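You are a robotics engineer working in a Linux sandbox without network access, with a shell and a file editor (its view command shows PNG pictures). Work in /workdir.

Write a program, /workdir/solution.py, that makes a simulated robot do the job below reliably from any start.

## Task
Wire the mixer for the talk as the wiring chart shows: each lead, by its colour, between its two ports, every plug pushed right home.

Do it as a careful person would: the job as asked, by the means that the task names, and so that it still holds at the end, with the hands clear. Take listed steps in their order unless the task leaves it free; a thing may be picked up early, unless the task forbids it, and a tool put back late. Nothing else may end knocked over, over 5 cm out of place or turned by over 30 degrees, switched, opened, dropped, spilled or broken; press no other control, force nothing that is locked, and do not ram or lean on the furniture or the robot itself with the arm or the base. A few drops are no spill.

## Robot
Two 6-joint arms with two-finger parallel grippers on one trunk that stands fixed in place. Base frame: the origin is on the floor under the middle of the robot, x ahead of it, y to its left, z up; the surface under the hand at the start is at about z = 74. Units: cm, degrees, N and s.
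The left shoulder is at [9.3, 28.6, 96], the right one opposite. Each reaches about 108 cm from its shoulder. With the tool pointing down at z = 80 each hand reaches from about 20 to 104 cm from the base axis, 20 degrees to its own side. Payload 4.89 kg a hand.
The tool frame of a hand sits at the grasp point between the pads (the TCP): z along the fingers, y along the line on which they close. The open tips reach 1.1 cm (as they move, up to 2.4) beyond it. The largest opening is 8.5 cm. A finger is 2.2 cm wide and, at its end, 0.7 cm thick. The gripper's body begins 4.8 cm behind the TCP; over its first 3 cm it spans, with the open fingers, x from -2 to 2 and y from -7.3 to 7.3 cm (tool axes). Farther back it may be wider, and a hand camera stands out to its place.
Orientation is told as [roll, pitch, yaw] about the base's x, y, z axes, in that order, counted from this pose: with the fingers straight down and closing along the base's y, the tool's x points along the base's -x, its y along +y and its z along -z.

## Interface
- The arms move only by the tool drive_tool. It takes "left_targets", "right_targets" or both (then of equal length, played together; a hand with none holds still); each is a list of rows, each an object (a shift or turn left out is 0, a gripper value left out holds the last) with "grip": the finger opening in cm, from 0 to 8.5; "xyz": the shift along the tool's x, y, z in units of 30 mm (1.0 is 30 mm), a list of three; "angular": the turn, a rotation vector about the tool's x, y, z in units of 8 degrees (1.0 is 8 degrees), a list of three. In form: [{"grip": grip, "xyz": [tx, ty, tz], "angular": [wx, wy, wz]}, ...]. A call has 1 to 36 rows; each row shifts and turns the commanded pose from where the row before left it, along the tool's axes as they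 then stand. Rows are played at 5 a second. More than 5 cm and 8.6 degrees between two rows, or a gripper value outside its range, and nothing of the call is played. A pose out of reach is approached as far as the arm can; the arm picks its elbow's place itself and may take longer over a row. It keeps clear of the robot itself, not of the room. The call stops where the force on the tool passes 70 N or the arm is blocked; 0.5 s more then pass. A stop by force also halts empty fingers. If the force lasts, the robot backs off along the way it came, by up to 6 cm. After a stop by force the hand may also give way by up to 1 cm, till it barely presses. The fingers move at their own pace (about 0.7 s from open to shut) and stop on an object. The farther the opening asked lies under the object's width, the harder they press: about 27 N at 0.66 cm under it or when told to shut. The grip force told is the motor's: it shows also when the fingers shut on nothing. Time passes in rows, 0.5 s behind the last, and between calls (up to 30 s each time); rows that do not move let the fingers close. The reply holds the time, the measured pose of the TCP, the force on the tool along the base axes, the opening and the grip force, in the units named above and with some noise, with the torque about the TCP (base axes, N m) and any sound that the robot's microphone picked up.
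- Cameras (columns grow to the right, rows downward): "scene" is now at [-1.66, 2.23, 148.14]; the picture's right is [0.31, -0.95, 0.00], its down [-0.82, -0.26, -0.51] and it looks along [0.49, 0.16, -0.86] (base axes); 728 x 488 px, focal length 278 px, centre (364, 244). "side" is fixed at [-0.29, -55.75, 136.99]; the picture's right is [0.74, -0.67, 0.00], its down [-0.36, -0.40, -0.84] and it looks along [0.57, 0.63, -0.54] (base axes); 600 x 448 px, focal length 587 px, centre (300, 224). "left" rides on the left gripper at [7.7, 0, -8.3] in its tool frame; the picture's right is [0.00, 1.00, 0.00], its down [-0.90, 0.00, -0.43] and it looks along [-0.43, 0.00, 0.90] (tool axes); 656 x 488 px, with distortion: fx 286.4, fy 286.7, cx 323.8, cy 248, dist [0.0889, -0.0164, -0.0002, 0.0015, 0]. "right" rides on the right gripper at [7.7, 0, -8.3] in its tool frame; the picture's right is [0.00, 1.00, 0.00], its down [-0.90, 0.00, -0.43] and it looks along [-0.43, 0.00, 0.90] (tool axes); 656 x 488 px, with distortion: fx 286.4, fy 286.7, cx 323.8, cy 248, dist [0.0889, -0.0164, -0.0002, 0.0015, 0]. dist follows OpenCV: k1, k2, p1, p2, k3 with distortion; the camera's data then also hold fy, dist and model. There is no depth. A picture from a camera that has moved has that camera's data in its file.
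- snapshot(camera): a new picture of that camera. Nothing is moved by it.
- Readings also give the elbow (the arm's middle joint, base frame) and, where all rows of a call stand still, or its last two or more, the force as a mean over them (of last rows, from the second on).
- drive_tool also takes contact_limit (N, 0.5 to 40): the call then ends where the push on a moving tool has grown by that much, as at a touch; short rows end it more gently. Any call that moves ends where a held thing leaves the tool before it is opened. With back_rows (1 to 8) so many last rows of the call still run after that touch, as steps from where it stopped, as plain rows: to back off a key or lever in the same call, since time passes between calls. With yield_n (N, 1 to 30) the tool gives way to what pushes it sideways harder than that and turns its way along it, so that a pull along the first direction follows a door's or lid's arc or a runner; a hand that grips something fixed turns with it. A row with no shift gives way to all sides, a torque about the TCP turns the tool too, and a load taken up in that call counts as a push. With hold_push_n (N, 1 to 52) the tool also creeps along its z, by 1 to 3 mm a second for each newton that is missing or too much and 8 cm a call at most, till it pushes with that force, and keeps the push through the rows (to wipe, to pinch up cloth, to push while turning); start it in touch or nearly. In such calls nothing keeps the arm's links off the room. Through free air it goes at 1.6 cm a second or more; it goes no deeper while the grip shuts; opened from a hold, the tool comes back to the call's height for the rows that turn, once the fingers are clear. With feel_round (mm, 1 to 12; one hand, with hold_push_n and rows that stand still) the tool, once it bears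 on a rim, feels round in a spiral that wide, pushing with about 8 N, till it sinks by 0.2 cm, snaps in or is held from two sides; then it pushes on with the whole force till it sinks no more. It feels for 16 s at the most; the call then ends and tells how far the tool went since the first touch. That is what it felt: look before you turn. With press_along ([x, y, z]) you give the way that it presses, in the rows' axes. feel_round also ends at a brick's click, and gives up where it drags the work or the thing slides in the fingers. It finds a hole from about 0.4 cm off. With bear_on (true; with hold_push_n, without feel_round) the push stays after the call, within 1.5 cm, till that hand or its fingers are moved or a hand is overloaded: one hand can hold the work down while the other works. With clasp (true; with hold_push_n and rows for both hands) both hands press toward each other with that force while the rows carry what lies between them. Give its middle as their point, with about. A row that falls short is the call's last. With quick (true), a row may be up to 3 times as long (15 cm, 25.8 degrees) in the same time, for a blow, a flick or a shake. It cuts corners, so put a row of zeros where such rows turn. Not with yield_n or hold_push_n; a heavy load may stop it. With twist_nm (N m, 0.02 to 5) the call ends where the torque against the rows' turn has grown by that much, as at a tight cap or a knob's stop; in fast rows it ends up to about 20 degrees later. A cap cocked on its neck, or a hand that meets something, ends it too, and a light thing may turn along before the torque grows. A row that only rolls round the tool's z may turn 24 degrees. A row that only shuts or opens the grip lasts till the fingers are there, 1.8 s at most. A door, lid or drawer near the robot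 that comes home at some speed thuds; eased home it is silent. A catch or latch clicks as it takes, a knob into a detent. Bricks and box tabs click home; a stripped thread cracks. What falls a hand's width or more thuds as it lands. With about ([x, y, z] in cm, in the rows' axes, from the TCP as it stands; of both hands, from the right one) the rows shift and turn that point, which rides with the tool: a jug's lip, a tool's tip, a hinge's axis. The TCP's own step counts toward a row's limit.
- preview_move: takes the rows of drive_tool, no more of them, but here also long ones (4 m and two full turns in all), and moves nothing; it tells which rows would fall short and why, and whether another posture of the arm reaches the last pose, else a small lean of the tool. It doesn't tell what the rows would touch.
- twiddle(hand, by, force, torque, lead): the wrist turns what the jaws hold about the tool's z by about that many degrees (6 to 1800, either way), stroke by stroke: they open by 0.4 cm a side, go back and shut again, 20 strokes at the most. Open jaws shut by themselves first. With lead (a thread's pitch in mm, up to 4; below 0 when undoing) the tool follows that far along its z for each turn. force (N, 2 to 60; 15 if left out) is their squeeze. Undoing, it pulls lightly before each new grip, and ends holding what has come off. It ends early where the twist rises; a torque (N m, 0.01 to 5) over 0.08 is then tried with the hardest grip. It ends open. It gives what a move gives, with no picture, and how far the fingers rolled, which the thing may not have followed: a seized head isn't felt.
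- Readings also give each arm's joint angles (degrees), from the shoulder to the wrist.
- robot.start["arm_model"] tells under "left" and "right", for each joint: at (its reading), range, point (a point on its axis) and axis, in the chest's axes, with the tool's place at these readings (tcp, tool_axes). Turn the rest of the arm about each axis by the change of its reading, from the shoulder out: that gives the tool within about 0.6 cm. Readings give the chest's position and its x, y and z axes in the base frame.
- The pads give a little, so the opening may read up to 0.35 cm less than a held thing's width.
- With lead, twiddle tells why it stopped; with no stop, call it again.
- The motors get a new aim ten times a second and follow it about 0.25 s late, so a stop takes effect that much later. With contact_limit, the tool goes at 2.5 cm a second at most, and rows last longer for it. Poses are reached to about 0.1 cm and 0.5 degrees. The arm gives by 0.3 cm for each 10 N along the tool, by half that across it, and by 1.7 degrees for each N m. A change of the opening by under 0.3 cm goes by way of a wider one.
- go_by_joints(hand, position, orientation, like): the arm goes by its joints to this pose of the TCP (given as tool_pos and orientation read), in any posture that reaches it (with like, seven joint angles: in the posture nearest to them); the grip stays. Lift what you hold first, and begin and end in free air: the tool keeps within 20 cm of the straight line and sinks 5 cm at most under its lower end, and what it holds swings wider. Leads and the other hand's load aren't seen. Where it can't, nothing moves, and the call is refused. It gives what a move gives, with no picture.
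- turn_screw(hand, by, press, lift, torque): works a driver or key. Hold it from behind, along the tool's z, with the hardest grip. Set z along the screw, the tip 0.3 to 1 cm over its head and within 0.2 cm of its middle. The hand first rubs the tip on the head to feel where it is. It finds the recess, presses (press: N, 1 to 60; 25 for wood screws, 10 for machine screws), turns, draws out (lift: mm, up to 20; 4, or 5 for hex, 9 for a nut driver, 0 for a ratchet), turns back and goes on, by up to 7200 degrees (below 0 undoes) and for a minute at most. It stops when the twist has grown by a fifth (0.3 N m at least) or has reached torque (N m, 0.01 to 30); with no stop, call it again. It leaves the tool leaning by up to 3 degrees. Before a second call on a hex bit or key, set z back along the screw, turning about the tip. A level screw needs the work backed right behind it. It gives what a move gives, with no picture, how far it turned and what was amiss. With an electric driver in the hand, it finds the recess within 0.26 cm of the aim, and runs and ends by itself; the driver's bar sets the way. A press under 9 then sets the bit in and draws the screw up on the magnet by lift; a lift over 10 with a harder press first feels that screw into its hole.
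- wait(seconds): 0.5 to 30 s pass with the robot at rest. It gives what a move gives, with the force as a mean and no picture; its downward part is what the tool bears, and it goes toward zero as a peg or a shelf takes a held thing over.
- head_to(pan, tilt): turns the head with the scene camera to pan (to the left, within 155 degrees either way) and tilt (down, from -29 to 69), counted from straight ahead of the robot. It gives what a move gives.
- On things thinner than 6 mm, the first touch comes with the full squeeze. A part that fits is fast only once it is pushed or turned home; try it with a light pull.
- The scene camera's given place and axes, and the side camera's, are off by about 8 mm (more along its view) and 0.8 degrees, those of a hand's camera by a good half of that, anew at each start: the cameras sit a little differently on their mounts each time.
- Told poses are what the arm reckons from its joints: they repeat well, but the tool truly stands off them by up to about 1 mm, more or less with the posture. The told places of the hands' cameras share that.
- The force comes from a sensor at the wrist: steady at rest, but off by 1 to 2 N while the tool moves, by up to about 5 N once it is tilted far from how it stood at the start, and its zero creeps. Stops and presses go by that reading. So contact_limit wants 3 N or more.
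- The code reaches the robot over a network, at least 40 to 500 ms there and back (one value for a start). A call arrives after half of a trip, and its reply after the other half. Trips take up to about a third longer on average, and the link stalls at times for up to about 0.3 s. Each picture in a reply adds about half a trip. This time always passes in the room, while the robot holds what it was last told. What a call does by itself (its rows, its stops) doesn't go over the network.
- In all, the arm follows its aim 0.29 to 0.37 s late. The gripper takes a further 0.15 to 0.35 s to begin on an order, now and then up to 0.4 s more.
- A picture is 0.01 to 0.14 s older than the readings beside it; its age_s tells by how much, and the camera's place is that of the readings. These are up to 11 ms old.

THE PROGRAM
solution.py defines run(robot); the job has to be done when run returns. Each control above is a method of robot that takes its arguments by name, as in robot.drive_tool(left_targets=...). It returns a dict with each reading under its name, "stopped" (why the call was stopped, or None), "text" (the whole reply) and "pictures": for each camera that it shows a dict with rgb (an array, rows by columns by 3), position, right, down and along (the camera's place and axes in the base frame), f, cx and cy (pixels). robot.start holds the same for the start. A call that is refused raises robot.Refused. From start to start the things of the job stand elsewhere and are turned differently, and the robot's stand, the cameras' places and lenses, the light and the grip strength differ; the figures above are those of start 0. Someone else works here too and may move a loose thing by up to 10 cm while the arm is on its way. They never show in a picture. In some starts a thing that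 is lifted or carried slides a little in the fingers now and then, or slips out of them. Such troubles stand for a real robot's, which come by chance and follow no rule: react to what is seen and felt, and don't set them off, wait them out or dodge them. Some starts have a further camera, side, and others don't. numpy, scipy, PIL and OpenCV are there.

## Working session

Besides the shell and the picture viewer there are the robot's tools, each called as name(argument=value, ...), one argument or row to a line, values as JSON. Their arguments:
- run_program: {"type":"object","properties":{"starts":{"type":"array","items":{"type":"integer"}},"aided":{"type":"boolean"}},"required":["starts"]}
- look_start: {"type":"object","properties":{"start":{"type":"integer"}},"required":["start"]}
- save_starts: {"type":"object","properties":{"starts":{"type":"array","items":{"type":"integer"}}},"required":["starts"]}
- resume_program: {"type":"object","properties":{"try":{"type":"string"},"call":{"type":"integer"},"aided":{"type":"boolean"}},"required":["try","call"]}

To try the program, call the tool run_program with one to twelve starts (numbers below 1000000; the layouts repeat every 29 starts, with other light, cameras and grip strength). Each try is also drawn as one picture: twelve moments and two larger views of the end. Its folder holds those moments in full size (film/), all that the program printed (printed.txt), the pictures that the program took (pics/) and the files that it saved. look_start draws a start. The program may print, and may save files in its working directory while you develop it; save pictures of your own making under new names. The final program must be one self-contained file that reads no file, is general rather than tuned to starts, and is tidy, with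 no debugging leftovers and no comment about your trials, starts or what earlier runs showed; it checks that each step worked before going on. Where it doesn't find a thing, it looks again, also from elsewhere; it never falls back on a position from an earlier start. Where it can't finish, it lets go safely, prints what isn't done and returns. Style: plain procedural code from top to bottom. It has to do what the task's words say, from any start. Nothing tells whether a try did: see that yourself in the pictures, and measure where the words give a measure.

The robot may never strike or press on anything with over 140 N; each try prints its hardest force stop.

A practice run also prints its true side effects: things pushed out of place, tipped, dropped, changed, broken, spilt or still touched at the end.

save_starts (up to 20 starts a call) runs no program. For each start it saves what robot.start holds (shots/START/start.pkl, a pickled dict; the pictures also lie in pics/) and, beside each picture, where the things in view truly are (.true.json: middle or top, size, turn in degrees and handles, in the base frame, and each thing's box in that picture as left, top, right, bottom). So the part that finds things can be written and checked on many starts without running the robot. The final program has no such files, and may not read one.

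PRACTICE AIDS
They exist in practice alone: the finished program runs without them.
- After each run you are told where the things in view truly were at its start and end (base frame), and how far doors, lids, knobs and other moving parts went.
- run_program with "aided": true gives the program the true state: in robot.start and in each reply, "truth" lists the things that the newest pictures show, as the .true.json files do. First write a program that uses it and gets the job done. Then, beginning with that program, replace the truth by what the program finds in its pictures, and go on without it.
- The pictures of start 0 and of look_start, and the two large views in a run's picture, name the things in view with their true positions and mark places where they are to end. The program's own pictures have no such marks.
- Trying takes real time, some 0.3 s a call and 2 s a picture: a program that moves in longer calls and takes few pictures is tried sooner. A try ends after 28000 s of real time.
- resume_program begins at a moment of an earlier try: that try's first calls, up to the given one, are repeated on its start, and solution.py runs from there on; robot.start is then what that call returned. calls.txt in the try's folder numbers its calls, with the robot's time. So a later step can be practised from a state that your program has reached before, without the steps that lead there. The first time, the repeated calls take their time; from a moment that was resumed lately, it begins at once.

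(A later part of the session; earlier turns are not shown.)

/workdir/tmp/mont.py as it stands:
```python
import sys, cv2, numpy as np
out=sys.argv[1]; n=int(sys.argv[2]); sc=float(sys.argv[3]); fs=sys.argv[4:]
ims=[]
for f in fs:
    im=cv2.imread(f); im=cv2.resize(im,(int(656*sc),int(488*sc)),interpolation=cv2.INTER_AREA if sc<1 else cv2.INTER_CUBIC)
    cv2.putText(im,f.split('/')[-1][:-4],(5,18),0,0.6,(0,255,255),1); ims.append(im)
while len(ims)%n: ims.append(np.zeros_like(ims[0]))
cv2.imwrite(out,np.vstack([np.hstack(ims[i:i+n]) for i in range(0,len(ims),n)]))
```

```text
truly, at the start (base frame, cm): yellow lead middle [62.0, 14.2, 74.2]; yellow plug middle [66.8, 40.1, 74.6], turned 8.0 degrees; yellow plug middle [57.0, -11.7, 74.6], turned 164.0 degrees; red lead middle [34.9, -0.2, 74.3]; red plug middle [32.5, 27.1, 74.7], turned -142.0 degrees; red plug middle [37.3, -27.5, 74.7], turned -68.0 degrees; blue lead middle [53.1, -8.8, 74.3]; blue plug middle [52.1, 18.6, 74.7], turned -153.0 degrees; blue plug middle [53.9, -36.1, 74.7], turned -8.0 degrees; green lead middle [43.1, -7.7, 74.3]; green plug middle [43.5, 19.7, 74.7], turned -170.0 degrees; green plug middle [42.6, -35.1, 74.7], turned -173.0 degrees; white lead middle [49.8, 5.8, 74.3]; white plug middle [47.3, 32.2, 74.6], turned -178.0 degrees; white plug middle [49.5, -20.6, 74.6], turned 4.0 degrees; video camera middle [62.9, -39.0, 80.3], turned -87.0 degrees
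truly, at the end (base frame, cm): yellow lead middle [62.0, 14.2, 74.2]; yellow plug middle [66.8, 40.1, 74.6], turned 8.0 degrees; yellow plug middle [57.0, -11.7, 74.6], turned 164.0 degrees; red lead middle [34.9, -0.2, 74.3]; red plug middle [32.5, 27.1, 74.7], turned -142.0 degrees; red plug middle [37.3, -27.5, 74.7], turned -68.0 degrees; blue lead middle [53.1, -8.8, 74.3]; blue plug middle [52.1, 18.6, 74.7], turned -153.0 degrees; blue plug middle [53.9, -36.1, 74.7], turned -8.0 degrees; green lead middle [43.1, -7.7, 74.3]; green plug middle [43.5, 19.7, 74.7], turned -170.0 degrees; green plug middle [42.6, -35.1, 74.7], turned -173.0 degrees; white lead middle [49.8, 5.8, 74.3]; white plug middle [47.3, 32.2, 74.6], turned -178.0 degrees; white plug middle [49.5, -20.6, 74.6], turned 4.0 degrees; battery pack middle [55.8, 38.0, 78.4], turned -78.0 degrees
left to [ 62.38  29.28 107.7 ] err [0. 0. 0.] [0. 0. 0.] stop None F [-1.0, -0.3, 0.0] w 8.53 t 1.0 []
left to [ 36.  40. 107.] err [-0.04 -0.02 -0.1 ] [-0.1 -0.2 -0. ] stop None F [-0.6, 0.1, 1.3] w 8.53 t 3.5 []
right to [ 58.65 -29.38 107.  ] err [-0.04  0.   -0.02] [0. 0. 0.] stop None F [0.5, 0.1, -0.5] w 8.53 t 4.7 []
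right to [ 36. -40. 107.] err [ 0.03  0.02 -0.04] [ 0.1 -0.2  0. ] stop None F [0.4, 0.3, -0.3] w 8.53 t 6.9 []
left to [36. 34. 99.] err [-0.05  0.12  0.1 ] [0.09 0.1  0.25] stop None F [-0.5, -0.7, 0.9] w 8.53 t 8.5 []
left to [36.  2. 99.] err [-0.1  -0.07 -0.05] [0.  0.  0.1] stop None F [-0.8, -0.5, 0.4] w 8.53 t 11.4 []
left to [ 36.  22. 103.] err [0.09 0.02 0.06] [-0.3 -0.2 -0.5] stop None F [0.4, 0.3, 0.2] w 8.53 t 13.6 []
left to [36. 22. 88.] err [0.02 0.13 0.  ] [0.1 0.  0. ] stop None F [0.9, -0.4, 0.4] w 8.53 t 15.5 []
left to [38. 28. 88.] err [-0.05 -0.02  0.05] [0.27 0.   0.23] stop None F [-0.9, -0.4, 0.0] w 8.53 t 17.4 []
left to [ 36.  45. 105.] err [-0.03 -0.01 -0.07] [-0.1  0.  -0.1] stop None F [0.8, -0.1, -0.3] w 8.53 t 19.9 []
right to [ 36. -34.  99.] err [-0.02 -0.05  0.04] [-0.26  0.1  -0.25] stop None F [1.2, 1.5, -0.4] w 8.53 t 21.5 []
right to [36. -2. 99.] err [-0.18  0.06  0.12] [ 0.09 -0.2   0.15] stop None F [1.2, 1.5, -0.3] w 8.53 t 24.3 []
right to [ 36. -22. 103.] err [ 0.09  0.02 -0.07] [ 0.5 -0.2  0.2] stop None F [0.6, 0.3, -0.6] w 8.53 t 26.6 []
right to [ 36. -22.  88.] err [-0.09 -0.17  0.07] [-0.4  0.2 -0.1] stop None F [0.7, 0.2, 0.2] w 8.53 t 28.6 []
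right to [ 38. -28.  88.] err [ 0.04  0.03 -0.07] [ 0.09  0.3  -0.06] stop None F [1.1, 1.7, -0.1] w 8.53 t 30.5 []
right to [ 36. -45. 105.] err [-0.09  0.06  0.01] [ 0.1 -0.5  0.2] stop None F [0.6, 0.1, -0.5] w 8.53 t 32.9 []

start 44: the program ran to its end; ended at 33 s after 26 calls; force stops 0; side effects: none; picture: runs/006_start44/film.png
truly, at the start (base frame, cm): yellow lead middle [42.4, 11.6, 74.3]; yellow plug middle [41.5, 37.9, 74.6], turned 174.0 degrees; yellow plug middle [47.0, -14.1, 74.6], turned 10.0 degrees; red lead middle [30.4, 11.1, 74.3]; red plug middle [36.0, 37.6, 74.7], turned -163.0 degrees; red plug middle [24.6, -15.5, 74.7], turned -79.0 degrees; blue lead middle [43.1, -2.2, 74.3]; blue plug middle [45.2, 25.1, 74.7], turned 164.0 degrees; blue plug middle [41.0, -29.5, 74.7], turned -6.0 degrees; green lead middle [30.8, 9.5, 74.3]; green plug middle [31.1, 36.6, 74.7], turned 167.0 degrees; green plug middle [29.3, -17.6, 74.7], turned -12.0 degrees; white lead middle [33.0, -3.7, 74.3]; white plug middle [36.1, 22.7, 74.6], turned 168.0 degrees; white plug middle [29.7, -30.1, 74.6], turned 164.0 degrees; video camera middle [54.0, -32.7, 80.3], turned -88.0 degrees
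truly, at the end (base frame, cm): yellow lead middle [42.4, 11.6, 74.3]; yellow plug middle [41.5, 37.9, 74.6], turned 174.0 degrees; yellow plug middle [47.0, -14.1, 74.6], turned 10.0 degrees; red lead middle [30.4, 11.1, 74.3]; red plug middle [36.0, 37.6, 74.7], turned -163.0 degrees; red plug middle [24.6, -15.5, 74.7], turned -79.0 degrees; blue lead middle [43.1, -2.2, 74.3]; blue plug middle [45.2, 25.1, 74.7], turned 164.0 degrees; blue plug middle [41.0, -29.5, 74.7], turned -6.0 degrees; green lead middle [30.8, 9.5, 74.3]; green plug middle [31.1, 36.6, 74.7], turned 167.0 degrees; green plug middle [29.3, -17.6, 74.7], turned -12.0 degrees; white lead middle [33.0, -3.7, 74.3]; white plug middle [36.1, 22.7, 74.6], turned 168.0 degrees; white plug middle [29.7, -30.1, 74.6], turned 164.0 degrees; battery pack middle [52.0, 43.7, 78.4], turned -80.0 degrees
left to [ 48.79  27.63 111.96] err [0. 0. 0.] [0. 0. 0.] stop None F [-0.4, 0.1, -0.2] w 8.52 t 0.9 []
left to [ 36.  40. 107.] err [-0.02 -0.04  0.01] [-0.2 -0.2 -0. ] stop None F [0.1, 0.3, -0.4] w 8.52 t 2.7 []
right to [ 63.65 -26.84 107.  ] err [ 0.01 -0.01 -0.02] [0. 0. 0.] stop None F [-0.1, -0.2, 0.3] w 8.52 t 3.6 []
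right to [ 36. -40. 107.] err [-0.08  0.07 -0.03] [ 0.  -0.1  0. ] stop None F [-0.3, -0.3, 0.6] w 8.52 t 6.1 []
left to [36. 34. 99.] err [-0.02  0.01 -0.03] [0.09 0.1  0.15] stop None F [-1.6, 0.2, -0.3] w 8.52 t 7.7 []
left to [36.  2. 99.] err [-0.1  -0.04 -0.01] [0. 0. 0.] stop None F [-2.1, 0.3, 0.5] w 8.52 t 10.5 []
left to [ 36.  22. 103.] err [ 0.02  0.01 -0.01] [-0.2 -0.2 -0.1] stop None F [-0.5, -0.5, -0.3] w 8.52 t 12.8 []
left to [36. 22. 88.] err [-0.02  0.08  0.05] [ 0.2 -0.  -0.1] stop None F [0.1, 0.5, 0.1] w 8.52 t 14.7 []
left to [38. 28. 88.] err [ 0.01  0.02 -0.03] [-0.   0.1  0.2] stop None F [-1.0, -0.1, 0.0] w 8.52 t 16.6 []
left to [ 36.  45. 105.] err [-0.01 -0.04  0.  ] [-0.5 -0.2 -0. ] stop None F [-0.4, 0.0, -0.4] w 8.52 t 19.0 []
right to [ 36. -34.  99.] err [0. 0. 0.] [ 0.17  0.2  -0.1 ] stop None F [-1.1, 0.2, 0.9] w 8.52 t 20.7 []
right to [36. -2. 99.] err [-0.08 -0.12 -0.01] [ 0.  -0.1  0.1] stop None F [-1.0, -0.3, 0.0] w 8.52 t 24.1 []
right to [ 36. -22. 103.] err [ 0.01  0.11 -0.02] [ 0.2 -0.3  0.1] stop None F [0.2, -0.1, 0.3] w 8.52 t 26.4 []
right to [ 36. -22.  88.] err [-0.08 -0.1   0.  ] [-0.2  0.3  0.1] stop None F [-0.1, -0.3, 0.6] w 8.52 t 29.0 []
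right to [ 38. -28.  88.] err [0.   0.03 0.06] [-0.09 -0.2  -0.14] stop None F [-0.6, 0.2, 0.4] w 8.52 t 30.8 []
right to [ 36. -45. 105.] err [-0.04  0.05  0.05] [ 0.3 -0.  -0.2] stop None F [-0.3, -0.1, -0.3] w 8.52 t 33.2 []

start 49: the program ran to its end; ended at 40 s after 26 calls; force stops 0; side effects: none; picture: runs/006_start49/film.png
truly, at the start (base frame, cm): yellow lead middle [42.4, 6.5, 74.3]; yellow plug middle [45.5, 32.7, 74.6], turned -173.0 degrees; yellow plug middle [39.4, -19.6, 74.6], turned -168.0 degrees; red lead middle [32.3, 8.2, 74.3]; red plug middle [36.6, 35.3, 74.7], turned -155.0 degrees; red plug middle [28.1, -18.9, 74.7], turned -108.0 degrees; blue lead middle [43.6, -4.8, 74.3]; blue plug middle [44.8, 22.1, 74.7], turned -68.0 degrees; blue plug middle [41.1, -31.4, 74.7], turned -94.0 degrees; green lead middle [32.9, -13.5, 74.3]; green plug middle [34.6, 13.9, 74.7], turned 175.0 degrees; green plug middle [33.0, -40.9, 74.7], turned 0.0 degrees; white lead middle [42.4, -15.5, 74.4]; white plug middle [36.1, 9.9, 74.6], turned -165.0 degrees; white plug middle [41.7, -41.3, 74.6], turned -16.0 degrees; guest microphone middle [55.0, 16.9, 84.6], turned -76.0 degrees
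truly, at the end (base frame, cm): yellow lead middle [42.4, 6.5, 74.3]; yellow plug middle [45.5, 32.7, 74.6], turned -173.0 degrees; yellow plug middle [39.4, -19.6, 74.6], turned -168.0 degrees; red lead middle [32.3, 8.2, 74.3]; red plug middle [36.6, 35.3, 74.7], turned -155.0 degrees; red plug middle [28.1, -18.9, 74.7], turned -108.0 degrees; blue lead middle [43.6, -4.8, 74.3]; blue plug middle [44.8, 22.1, 74.7], turned -68.0 degrees; blue plug middle [41.1, -31.4, 74.7], turned -94.0 degrees; green lead middle [32.9, -13.5, 74.3]; green plug middle [34.6, 13.9, 74.7], turned 175.0 degrees; green plug middle [33.0, -40.9, 74.7], turned 0.0 degrees; white lead middle [42.4, -15.5, 74.4]; white plug middle [36.1, 9.9, 74.6], turned -165.0 degrees; white plug middle [41.7, -41.3, 74.6], turned -16.0 degrees; video camera middle [54.3, -39.4, 80.3], turned -87.0 degrees
left to [ 54.    15.06 107.  ] err [ 0.   -0.03  0.05] [ 0.  -0.1  0. ] stop None F [0.0, 0.0, -0.7] w 8.53 t 1.3 []
left to [ 36.  40. 107.] err [ 0.01 -0.03 -0.08] [-0.2 -0.1 -0. ] stop None F [-0.8, 0.2, -0.2] w 8.53 t 3.9 []
right to [ 61.14 -25.98 108.67] err [ 0.   -0.01 -0.01] [0. 0. 0.] stop None F [0.2, 0.4, -0.4] w 8.53 t 5.1 []
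right to [ 36. -40. 107.] err [-0.05  0.04 -0.05] [ 0.1 -0.2  0. ] stop None F [0.5, -0.3, -0.3] w 8.53 t 7.7 []
left to [36. 34. 99.] err [0.05 0.06 0.04] [-0.09 -0.    0.15] stop None F [0.7, -0.8, -1.3] w 8.53 t 9.6 []
left to [36.  2. 99.] err [-0.14 -0.01  0.01] [ 0.17 -0.   -0.1 ] stop None F [0.0, -0.2, -1.3] w 8.53 t 13.0 []
left to [ 36.  22. 103.] err [ 0.    0.03 -0.02] [-0.3 -0.1 -0.2] stop None F [0.1, 0.2, -0.6] w 8.53 t 15.9 []
left to [36. 22. 88.] err [0.   0.05 0.  ] [0.5 0.4 0.3] stop None F [-0.1, 0.2, 0.4] w 8.53 t 18.4 []
left to [38. 28. 88.] err [ 0.02  0.05 -0.01] [-0.36 -0.3  -0.27] stop None F [0.2, -0.7, -1.5] w 8.53 t 20.9 []
left to [ 36.  45. 105.] err [-0.02 -0.07  0.04] [-0.  -0.3 -0.1] stop None F [-0.6, 0.3, -0.4] w 8.53 t 23.9 []
right to [ 36. -34.  99.] err [ 0.   -0.07 -0.02] [-0.09  0.1  -0.25] stop None F [0.8, -0.1, 0.2] w 8.53 t 25.7 []
right to [36. -2. 99.] err [-0.16  0.03  0.03] [0.09 0.1  0.05] stop None F [0.9, 0.2, 0.4] w 8.53 t 29.2 []
right to [ 36. -22. 103.] err [ 0.06 -0.02  0.07] [ 0.1 -0.2  0.2] stop None F [-0.2, 0.4, -0.2] w 8.53 t 32.0 []
right to [ 36. -22.  88.] err [-0.03 -0.04 -0.06] [-0.2 -0.   0.2] stop None F [0.2, 0.5, 0.3] w 8.53 t 34.4 []
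right to [ 38. -28.  88.] err [ 0.01 -0.07  0.01] [0.27 0.2  0.03] stop None F [0.8, 0.6, -0.2] w 8.53 t 36.7 []
right to [ 36. -45. 105.] err [-0.1   0.14  0.14] [-0.1 -0.1 -0.2] stop None F [0.1, 0.6, -0.3] w 8.53 t 39.8 []

start 50: the program ran to its end; ended at 34 s after 26 calls; force stops 0; side effects: none; picture: runs/006_start50/film.png
truly, at the start (base frame, cm): yellow lead middle [44.8, 10.5, 74.3]; yellow plug middle [44.7, 36.8, 74.6], turned 18.0 degrees; yellow plug middle [43.7, -15.8, 74.6], turned -3.0 degrees; red lead middle [33.1, -12.3, 74.3]; red plug middle [28.8, 14.8, 74.7], turned 0.0 degrees; red plug middle [37.2, -39.4, 74.7], turned -134.0 degrees; blue lead middle [42.0, -5.1, 74.3]; blue plug middle [40.2, 22.1, 74.7], turned -148.0 degrees; blue plug middle [41.0, -32.4, 74.7], turned -11.0 degrees; green lead middle [35.5, 9.1, 74.3]; green plug middle [35.1, 36.3, 74.7], turned -172.0 degrees; green plug middle [35.7, -18.1, 74.7], turned -2.0 degrees; white lead middle [35.9, -4.7, 74.4]; white plug middle [36.0, 20.0, 74.6], turned 22.0 degrees; white plug middle [26.8, -28.9, 74.6], turned 169.0 degrees; host microphone middle [55.1, 27.5, 84.6], turned -83.0 degrees
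truly, at the end (base frame, cm): yellow lead middle [44.8, 10.5, 74.3]; yellow plug middle [44.7, 36.8, 74.6], turned 18.0 degrees; yellow plug middle [43.7, -15.8, 74.6], turned -3.0 degrees; red lead middle [33.1, -12.3, 74.3]; red plug middle [28.8, 14.8, 74.7], turned 0.0 degrees; red plug middle [37.2, -39.4, 74.7], turned -134.0 degrees; blue lead middle [42.0, -5.1, 74.3]; blue plug middle [40.2, 22.1, 74.7], turned -148.0 degrees; blue plug middle [41.0, -32.4, 74.7], turned -11.0 degrees; green lead middle [35.5, 9.1, 74.3]; green plug middle [35.1, 36.3, 74.7], turned -172.0 degrees; green plug middle [35.7, -18.1, 74.7], turned -2.0 degrees; white lead middle [35.9, -4.7, 74.4]; white plug middle [36.0, 20.0, 74.6], turned 22.0 degrees; white plug middle [26.8, -28.9, 74.6], turned 169.0 degrees; video camera middle [53.9, -39.7, 80.3], turned -95.0 degrees
left to [ 62.76  25.8  107.  ] err [ 0.01 -0.01  0.02] [0. 0. 0.] stop None F [-0.4, 0.1, 0.1] w 8.53 t 1.2 []
left to [ 36.  40. 107.] err [-0.06  0.   -0.04] [-0.1 -0.1 -0. ] stop None F [0.2, -0.4, 0.1] w 8.53 t 3.8 []
right to [ 54.6  -24.8  108.21] err [-0.01  0.    0.  ] [0. 0. 0.] stop None F [-0.2, -0.3, -0.6] w 8.53 t 4.9 []
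right to [ 36. -40. 107.] err [-0.08  0.02  0.04] [ 0.1 -0.1  0. ] stop None F [-0.3, 0.8, 0.4] w 8.53 t 7.2 []
left to [36. 34. 99.] err [-0.05  0.09  0.08] [-0.17  0.1   0.2 ] stop None F [0.5, 0.3, -0.3] w 8.53 t 8.8 []
left to [36.  2. 99.] err [-0.11 -0.09 -0.18] [ 0.26 -0.    0.15] stop None F [0.4, 0.5, -0.7] w 8.53 t 11.7 []
left to [ 36.  22. 103.] err [ 0.12 -0.02  0.01] [-0.4 -0.3 -0.5] stop None F [-0.1, -0.4, 0.0] w 8.53 t 14.0 []
left to [36. 22. 88.] err [-0.03  0.16  0.08] [ 0.4  0.1 -0. ] stop None F [-0.2, -0.1, 0.4] w 8.53 t 16.0 []
left to [38. 28. 88.] err [-0.02  0.03 -0.08] [-0.27  0.3   0.17] stop None F [0.3, 0.2, 0.1] w 8.53 t 17.9 []
left to [ 36.  45. 105.] err [-0.03 -0.16  0.01] [-0.1 -0.6 -0.1] stop None F [-0.3, -0.2, -0.5] w 8.53 t 20.4 []
right to [ 36. -34.  99.] err [-0.04 -0.09  0.02] [ 0.   0.2 -0.2] stop None F [-1.3, 0.9, -1.6] w 8.53 t 22.0 []
right to [36. -2. 99.] err [-0.08  0.1  -0.09] [-0.17 -0.1   0.2 ] stop None F [-1.9, 0.1, -1.2] w 8.53 t 24.9 []
right to [ 36. -22. 103.] err [-0.09  0.03  0.  ] [ 0.6 -0.1  0.2] stop None F [-0.4, 0.7, -0.9] w 8.53 t 27.2 []
right to [ 36. -22.  88.] err [ 0.05 -0.19  0.06] [-0.5  0.1 -0.2] stop None F [0.2, 0.5, -0.1] w 8.53 t 29.1 []
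right to [ 38. -28.  88.] err [-0.01  0.03 -0.1 ] [-0.  -0.  -0.1] stop None F [-1.2, 0.5, -1.1] w 8.53 t 31.0 []
right to [ 36. -45. 105.] err [-0.02  0.03  0.04] [ 0.2 -0.5  0.1] stop None F [-0.5, 0.3, -1.3] w 8.53 t 33.6 []

start 52: the program ran to its end; ended at 34 s after 26 calls; force stops 0; side effects: none; picture: runs/006_start52/film.png
truly, at the start (base frame, cm): yellow lead middle [50.5, -1.0, 74.3]; yellow plug middle [50.7, 25.3, 74.6], turned -171.0 degrees; yellow plug middle [52.7, -27.2, 74.6], turned -30.0 degrees; red lead middle [38.9, -13.6, 74.3]; red plug middle [39.2, 13.8, 74.7], turned -147.0 degrees; red plug middle [38.6, -41.0, 74.7], turned -73.0 degrees; blue lead middle [52.3, -9.6, 74.3]; blue plug middle [54.5, 17.3, 74.7], turned -61.0 degrees; blue plug middle [50.1, -36.0, 74.7], turned -124.0 degrees; green lead middle [41.7, -2.7, 74.3]; green plug middle [40.0, 24.6, 74.7], turned -166.0 degrees; green plug middle [43.3, -30.1, 74.7], turned -168.0 degrees; white lead middle [44.9, -16.9, 74.3]; white plug middle [43.6, 9.7, 74.6], turned -174.0 degrees; white plug middle [45.9, -43.5, 74.6], turned -171.0 degrees; host microphone middle [64.8, 22.6, 84.6], turned -89.0 degrees
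truly, at the end (base frame, cm): yellow lead middle [50.5, -1.0, 74.3]; yellow plug middle [50.7, 25.3, 74.6], turned -171.0 degrees; yellow plug middle [52.7, -27.2, 74.6], turned -30.0 degrees; red lead middle [38.9, -13.6, 74.3]; red plug middle [39.2, 13.8, 74.7], turned -147.0 degrees; red plug middle [38.6, -41.0, 74.7], turned -73.0 degrees; blue lead middle [52.3, -9.6, 74.3]; blue plug middle [54.5, 17.3, 74.7], turned -61.0 degrees; blue plug middle [50.1, -36.0, 74.7], turned -124.0 degrees; green lead middle [41.7, -2.7, 74.3]; green plug middle [40.0, 24.6, 74.7], turned -166.0 degrees; green plug middle [43.3, -30.1, 74.7], turned -168.0 degrees; white lead middle [44.9, -16.9, 74.3]; white plug middle [43.6, 9.7, 74.6], turned -174.0 degrees; white plug middle [45.9, -43.5, 74.6], turned -171.0 degrees; battery pack middle [60.6, 33.8, 78.4], turned -84.0 degrees
left to [ 58.9   17.23 107.  ] err [-0.04  0.02  0.03] [ 0.  -0.1  0. ] stop None F [-0.6, 1.2, -0.1] w 8.51 t 1.3 []
left to [ 36.  40. 107.] err [-0.03 -0.09 -0.11] [-0.2 -0.1 -0. ] stop None F [0.7, 0.4, 0.3] w 8.51 t 3.9 []
right to [ 48.96 -27.26 107.  ] err [ 0.01 -0.01 -0.04] [0. 0. 0.] stop None F [-0.2, -0.3, 0.1] w 8.51 t 4.9 []
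right to [ 36. -40. 107.] err [-0.01  0.02 -0.02] [ 0.1 -0.2  0. ] stop None F [0.1, 0.0, 0.3] w 8.51 t 6.7 []
left to [36. 34. 99.] err [0.07 0.07 0.04] [0.09 0.   0.15] stop None F [0.3, -0.8, 1.5] w 8.51 t 8.3 []
left to [36.  2. 99.] err [-0.14 -0.04  0.07] [-0.09  0.   -0.05] stop None F [-0.5, -0.8, 1.2] w 8.51 t 11.3 []
left to [ 36.  22. 103.] err [0.02 0.08 0.05] [-0.2 -0.2 -0.2] stop None F [-0.2, 0.8, 0.1] w 8.51 t 13.7 []
left to [36. 22. 88.] err [-0.01  0.03 -0.02] [ 0.   0.1 -0.2] stop None F [0.4, 0.8, 0.6] w 8.51 t 15.6 []
left to [38. 28. 88.] err [0.04 0.02 0.  ] [0.18 0.1  0.18] stop None F [0.3, -0.2, 1.6] w 8.51 t 17.7 []
left to [ 36.  45. 105.] err [-0.08 -0.07  0.01] [-0.4 -0.2  0.2] stop None F [-0.4, 0.3, -0.2] w 8.51 t 20.1 []
right to [ 36. -34.  99.] err [ 0.   -0.06  0.04] [0.  0.  0.1] stop None F [-0.5, -0.4, -0.6] w 8.51 t 22.0 []
right to [36. -2. 99.] err [-0.01  0.   -0.04] [-0.09  0.   -0.15] stop None F [-0.5, -0.7, -0.4] w 8.51 t 25.1 []
right to [ 36. -22. 103.] err [0.01 0.03 0.01] [ 0.5 -0.2  0.2] stop None F [0.3, -0.4, 0.0] w 8.51 t 27.4 []
right to [ 36. -22.  88.] err [-0.01 -0.16  0.02] [-0.4  0.4 -0.2] stop None F [0.6, -0.7, -0.2] w 8.51 t 29.3 []
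right to [ 38. -28.  88.] err [-0.05  0.   -0.05] [-0.09 -0.2  -0.04] stop None F [-0.3, -0.2, -0.3] w 8.51 t 31.3 []
right to [ 36. -45. 105.] err [0.04 0.07 0.09] [-0.1 -0.3  0.2] stop None F [0.2, 0.1, -0.2] w 8.51 t 33.8 []

start 54: the program ran to its end; ended at 36 s after 26 calls; force stops 0; side effects: none; picture: runs/006_start54/film.png
truly, at the start (base frame, cm): yellow lead middle [41.7, 11.1, 74.4]; yellow plug middle [39.9, 37.2, 74.6], turned 3.0 degrees; yellow plug middle [41.0, -14.9, 74.6], turned -1.0 degrees; red lead middle [25.5, 4.3, 74.3]; red plug middle [27.9, 31.6, 74.7], turned -152.0 degrees; red plug middle [23.0, -23.0, 74.7], turned -78.0 degrees; blue lead middle [45.1, 5.0, 74.3]; blue plug middle [44.5, 32.4, 74.7], turned -159.0 degrees; blue plug middle [45.5, -22.4, 74.7], turned -3.0 degrees; green lead middle [35.7, -3.2, 74.3]; green plug middle [32.8, 23.7, 74.7], turned -162.0 degrees; green plug middle [40.0, -29.8, 74.7], turned -13.0 degrees; white lead middle [39.5, -9.6, 74.3]; white plug middle [43.4, 16.5, 74.6], turned 140.0 degrees; white plug middle [34.7, -35.7, 74.6], turned 165.0 degrees; host microphone middle [55.8, 34.0, 84.6], turned -85.0 degrees
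truly, at the end (base frame, cm): yellow lead middle [41.7, 11.1, 74.4]; yellow plug middle [39.9, 37.2, 74.6], turned 3.0 degrees; yellow plug middle [41.0, -14.9, 74.6], turned -1.0 degrees; red lead middle [25.5, 4.3, 74.3]; red plug middle [27.9, 31.6, 74.7], turned -152.0 degrees; red plug middle [23.0, -23.0, 74.7], turned -78.0 degrees; blue lead middle [45.1, 5.0, 74.3]; blue plug middle [44.5, 32.4, 74.7], turned -159.0 degrees; blue plug middle [45.5, -22.4, 74.7], turned -3.0 degrees; green lead middle [35.7, -3.2, 74.3]; green plug middle [32.8, 23.7, 74.7], turned -162.0 degrees; green plug middle [40.0, -29.8, 74.7], turned -13.0 degrees; white lead middle [39.5, -9.6, 74.3]; white plug middle [43.4, 16.5, 74.6], turned 140.0 degrees; white plug middle [34.7, -35.7, 74.6], turned 165.0 degrees; battery pack middle [55.6, 43.8, 78.4], turned -92.0 degrees
left to [ 58.52  28.92 108.66] err [0. 0. 0.] [0. 0. 0.] stop None F [0.5, 0.3, 0.0] w 8.52 t 1.1 []
left to [ 36.  40. 107.] err [ 0.02 -0.04  0.  ] [-0.1 -0.1 -0. ] stop None F [-0.4, 0.1, -0.1] w 8.52 t 3.4 []
right to [ 51.75 -21.56 110.59] err [0. 0. 0.] [0. 0. 0.] stop None F [-0.1, 0.3, 0.1] w 8.52 t 4.6 []
right to [ 36. -40. 107.] err [-0.03  0.11 -0.02] [ 0.2 -0.1  0. ] stop None F [0.2, -0.3, 0.2] w 8.52 t 6.9 []
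left to [36. 34. 99.] err [-0.09  0.   -0.02] [-0.   0.1  0.2] stop None F [-1.6, 0.5, -1.2] w 8.52 t 8.7 []
left to [36.  2. 99.] err [-0.13 -0.01 -0.02] [ 0.  -0.1  0. ] stop None F [-1.7, 1.4, -1.7] w 8.52 t 11.9 []
left to [ 36.  22. 103.] err [0.08 0.02 0.08] [-0.3 -0.1 -0.2] stop None F [-0.2, -0.3, 0.0] w 8.52 t 14.4 []
left to [36. 22. 88.] err [-0.02  0.07 -0.06] [ 0.6  0.1 -0.2] stop None F [0.3, 0.2, -0.1] w 8.52 t 16.5 []
left to [38. 28. 88.] err [0.   0.04 0.04] [-0.36 -0.    0.13] stop None F [-1.5, 0.3, -0.7] w 8.52 t 18.7 []
left to [ 36.  45. 105.] err [-0.08 -0.1   0.01] [-0.2 -0.3 -0.1] stop None F [-0.2, 0.0, 0.1] w 8.52 t 21.4 []
right to [ 36. -34.  99.] err [-0.03 -0.01  0.07] [ 0.09  0.2  -0.15] stop None F [-0.6, 0.0, 0.6] w 8.52 t 23.2 []
right to [36. -2. 99.] err [-0.12  0.02 -0.16] [-0.17 -0.2   0.1 ] stop None F [-1.0, 0.3, 0.5] w 8.52 t 26.3 []
right to [ 36. -22. 103.] err [ 0.05 -0.04  0.02] [ 0.4 -0.2  0. ] stop None F [0.0, 0.2, -0.3] w 8.52 t 28.9 []
right to [ 36. -22.  88.] err [-0.03 -0.1   0.02] [-0.6  0.2  0.1] stop None F [0.2, 0.1, 0.1] w 8.52 t 31.0 []
right to [ 38. -28.  88.] err [-0.04  0.02  0.  ] [ 0.18 -0.1   0.18] stop None F [-0.6, 0.0, 0.3] w 8.52 t 33.4 []
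right to [ 36. -45. 105.] err [ 0.01  0.02 -0.04] [ 0.3 -0.1 -0.1] stop None F [0.4, 0.3, 0.2] w 8.52 t 36.1 []
```

```bash
cd /workdir
python3 tmp/mont.py tmp/a.png 4 0.72 $(for s in 30 31 33 34 38 41 42 44 49 50 52 54; do ls runs/006_start$s/pics/*_left.png | sed -n '2p'; done) $(for s in 30 31 33 34 38 41 42 44; do ls runs/006_start$s/pics/*_right.png | sed -n '4p'; done)
```

```text
(no output)
```

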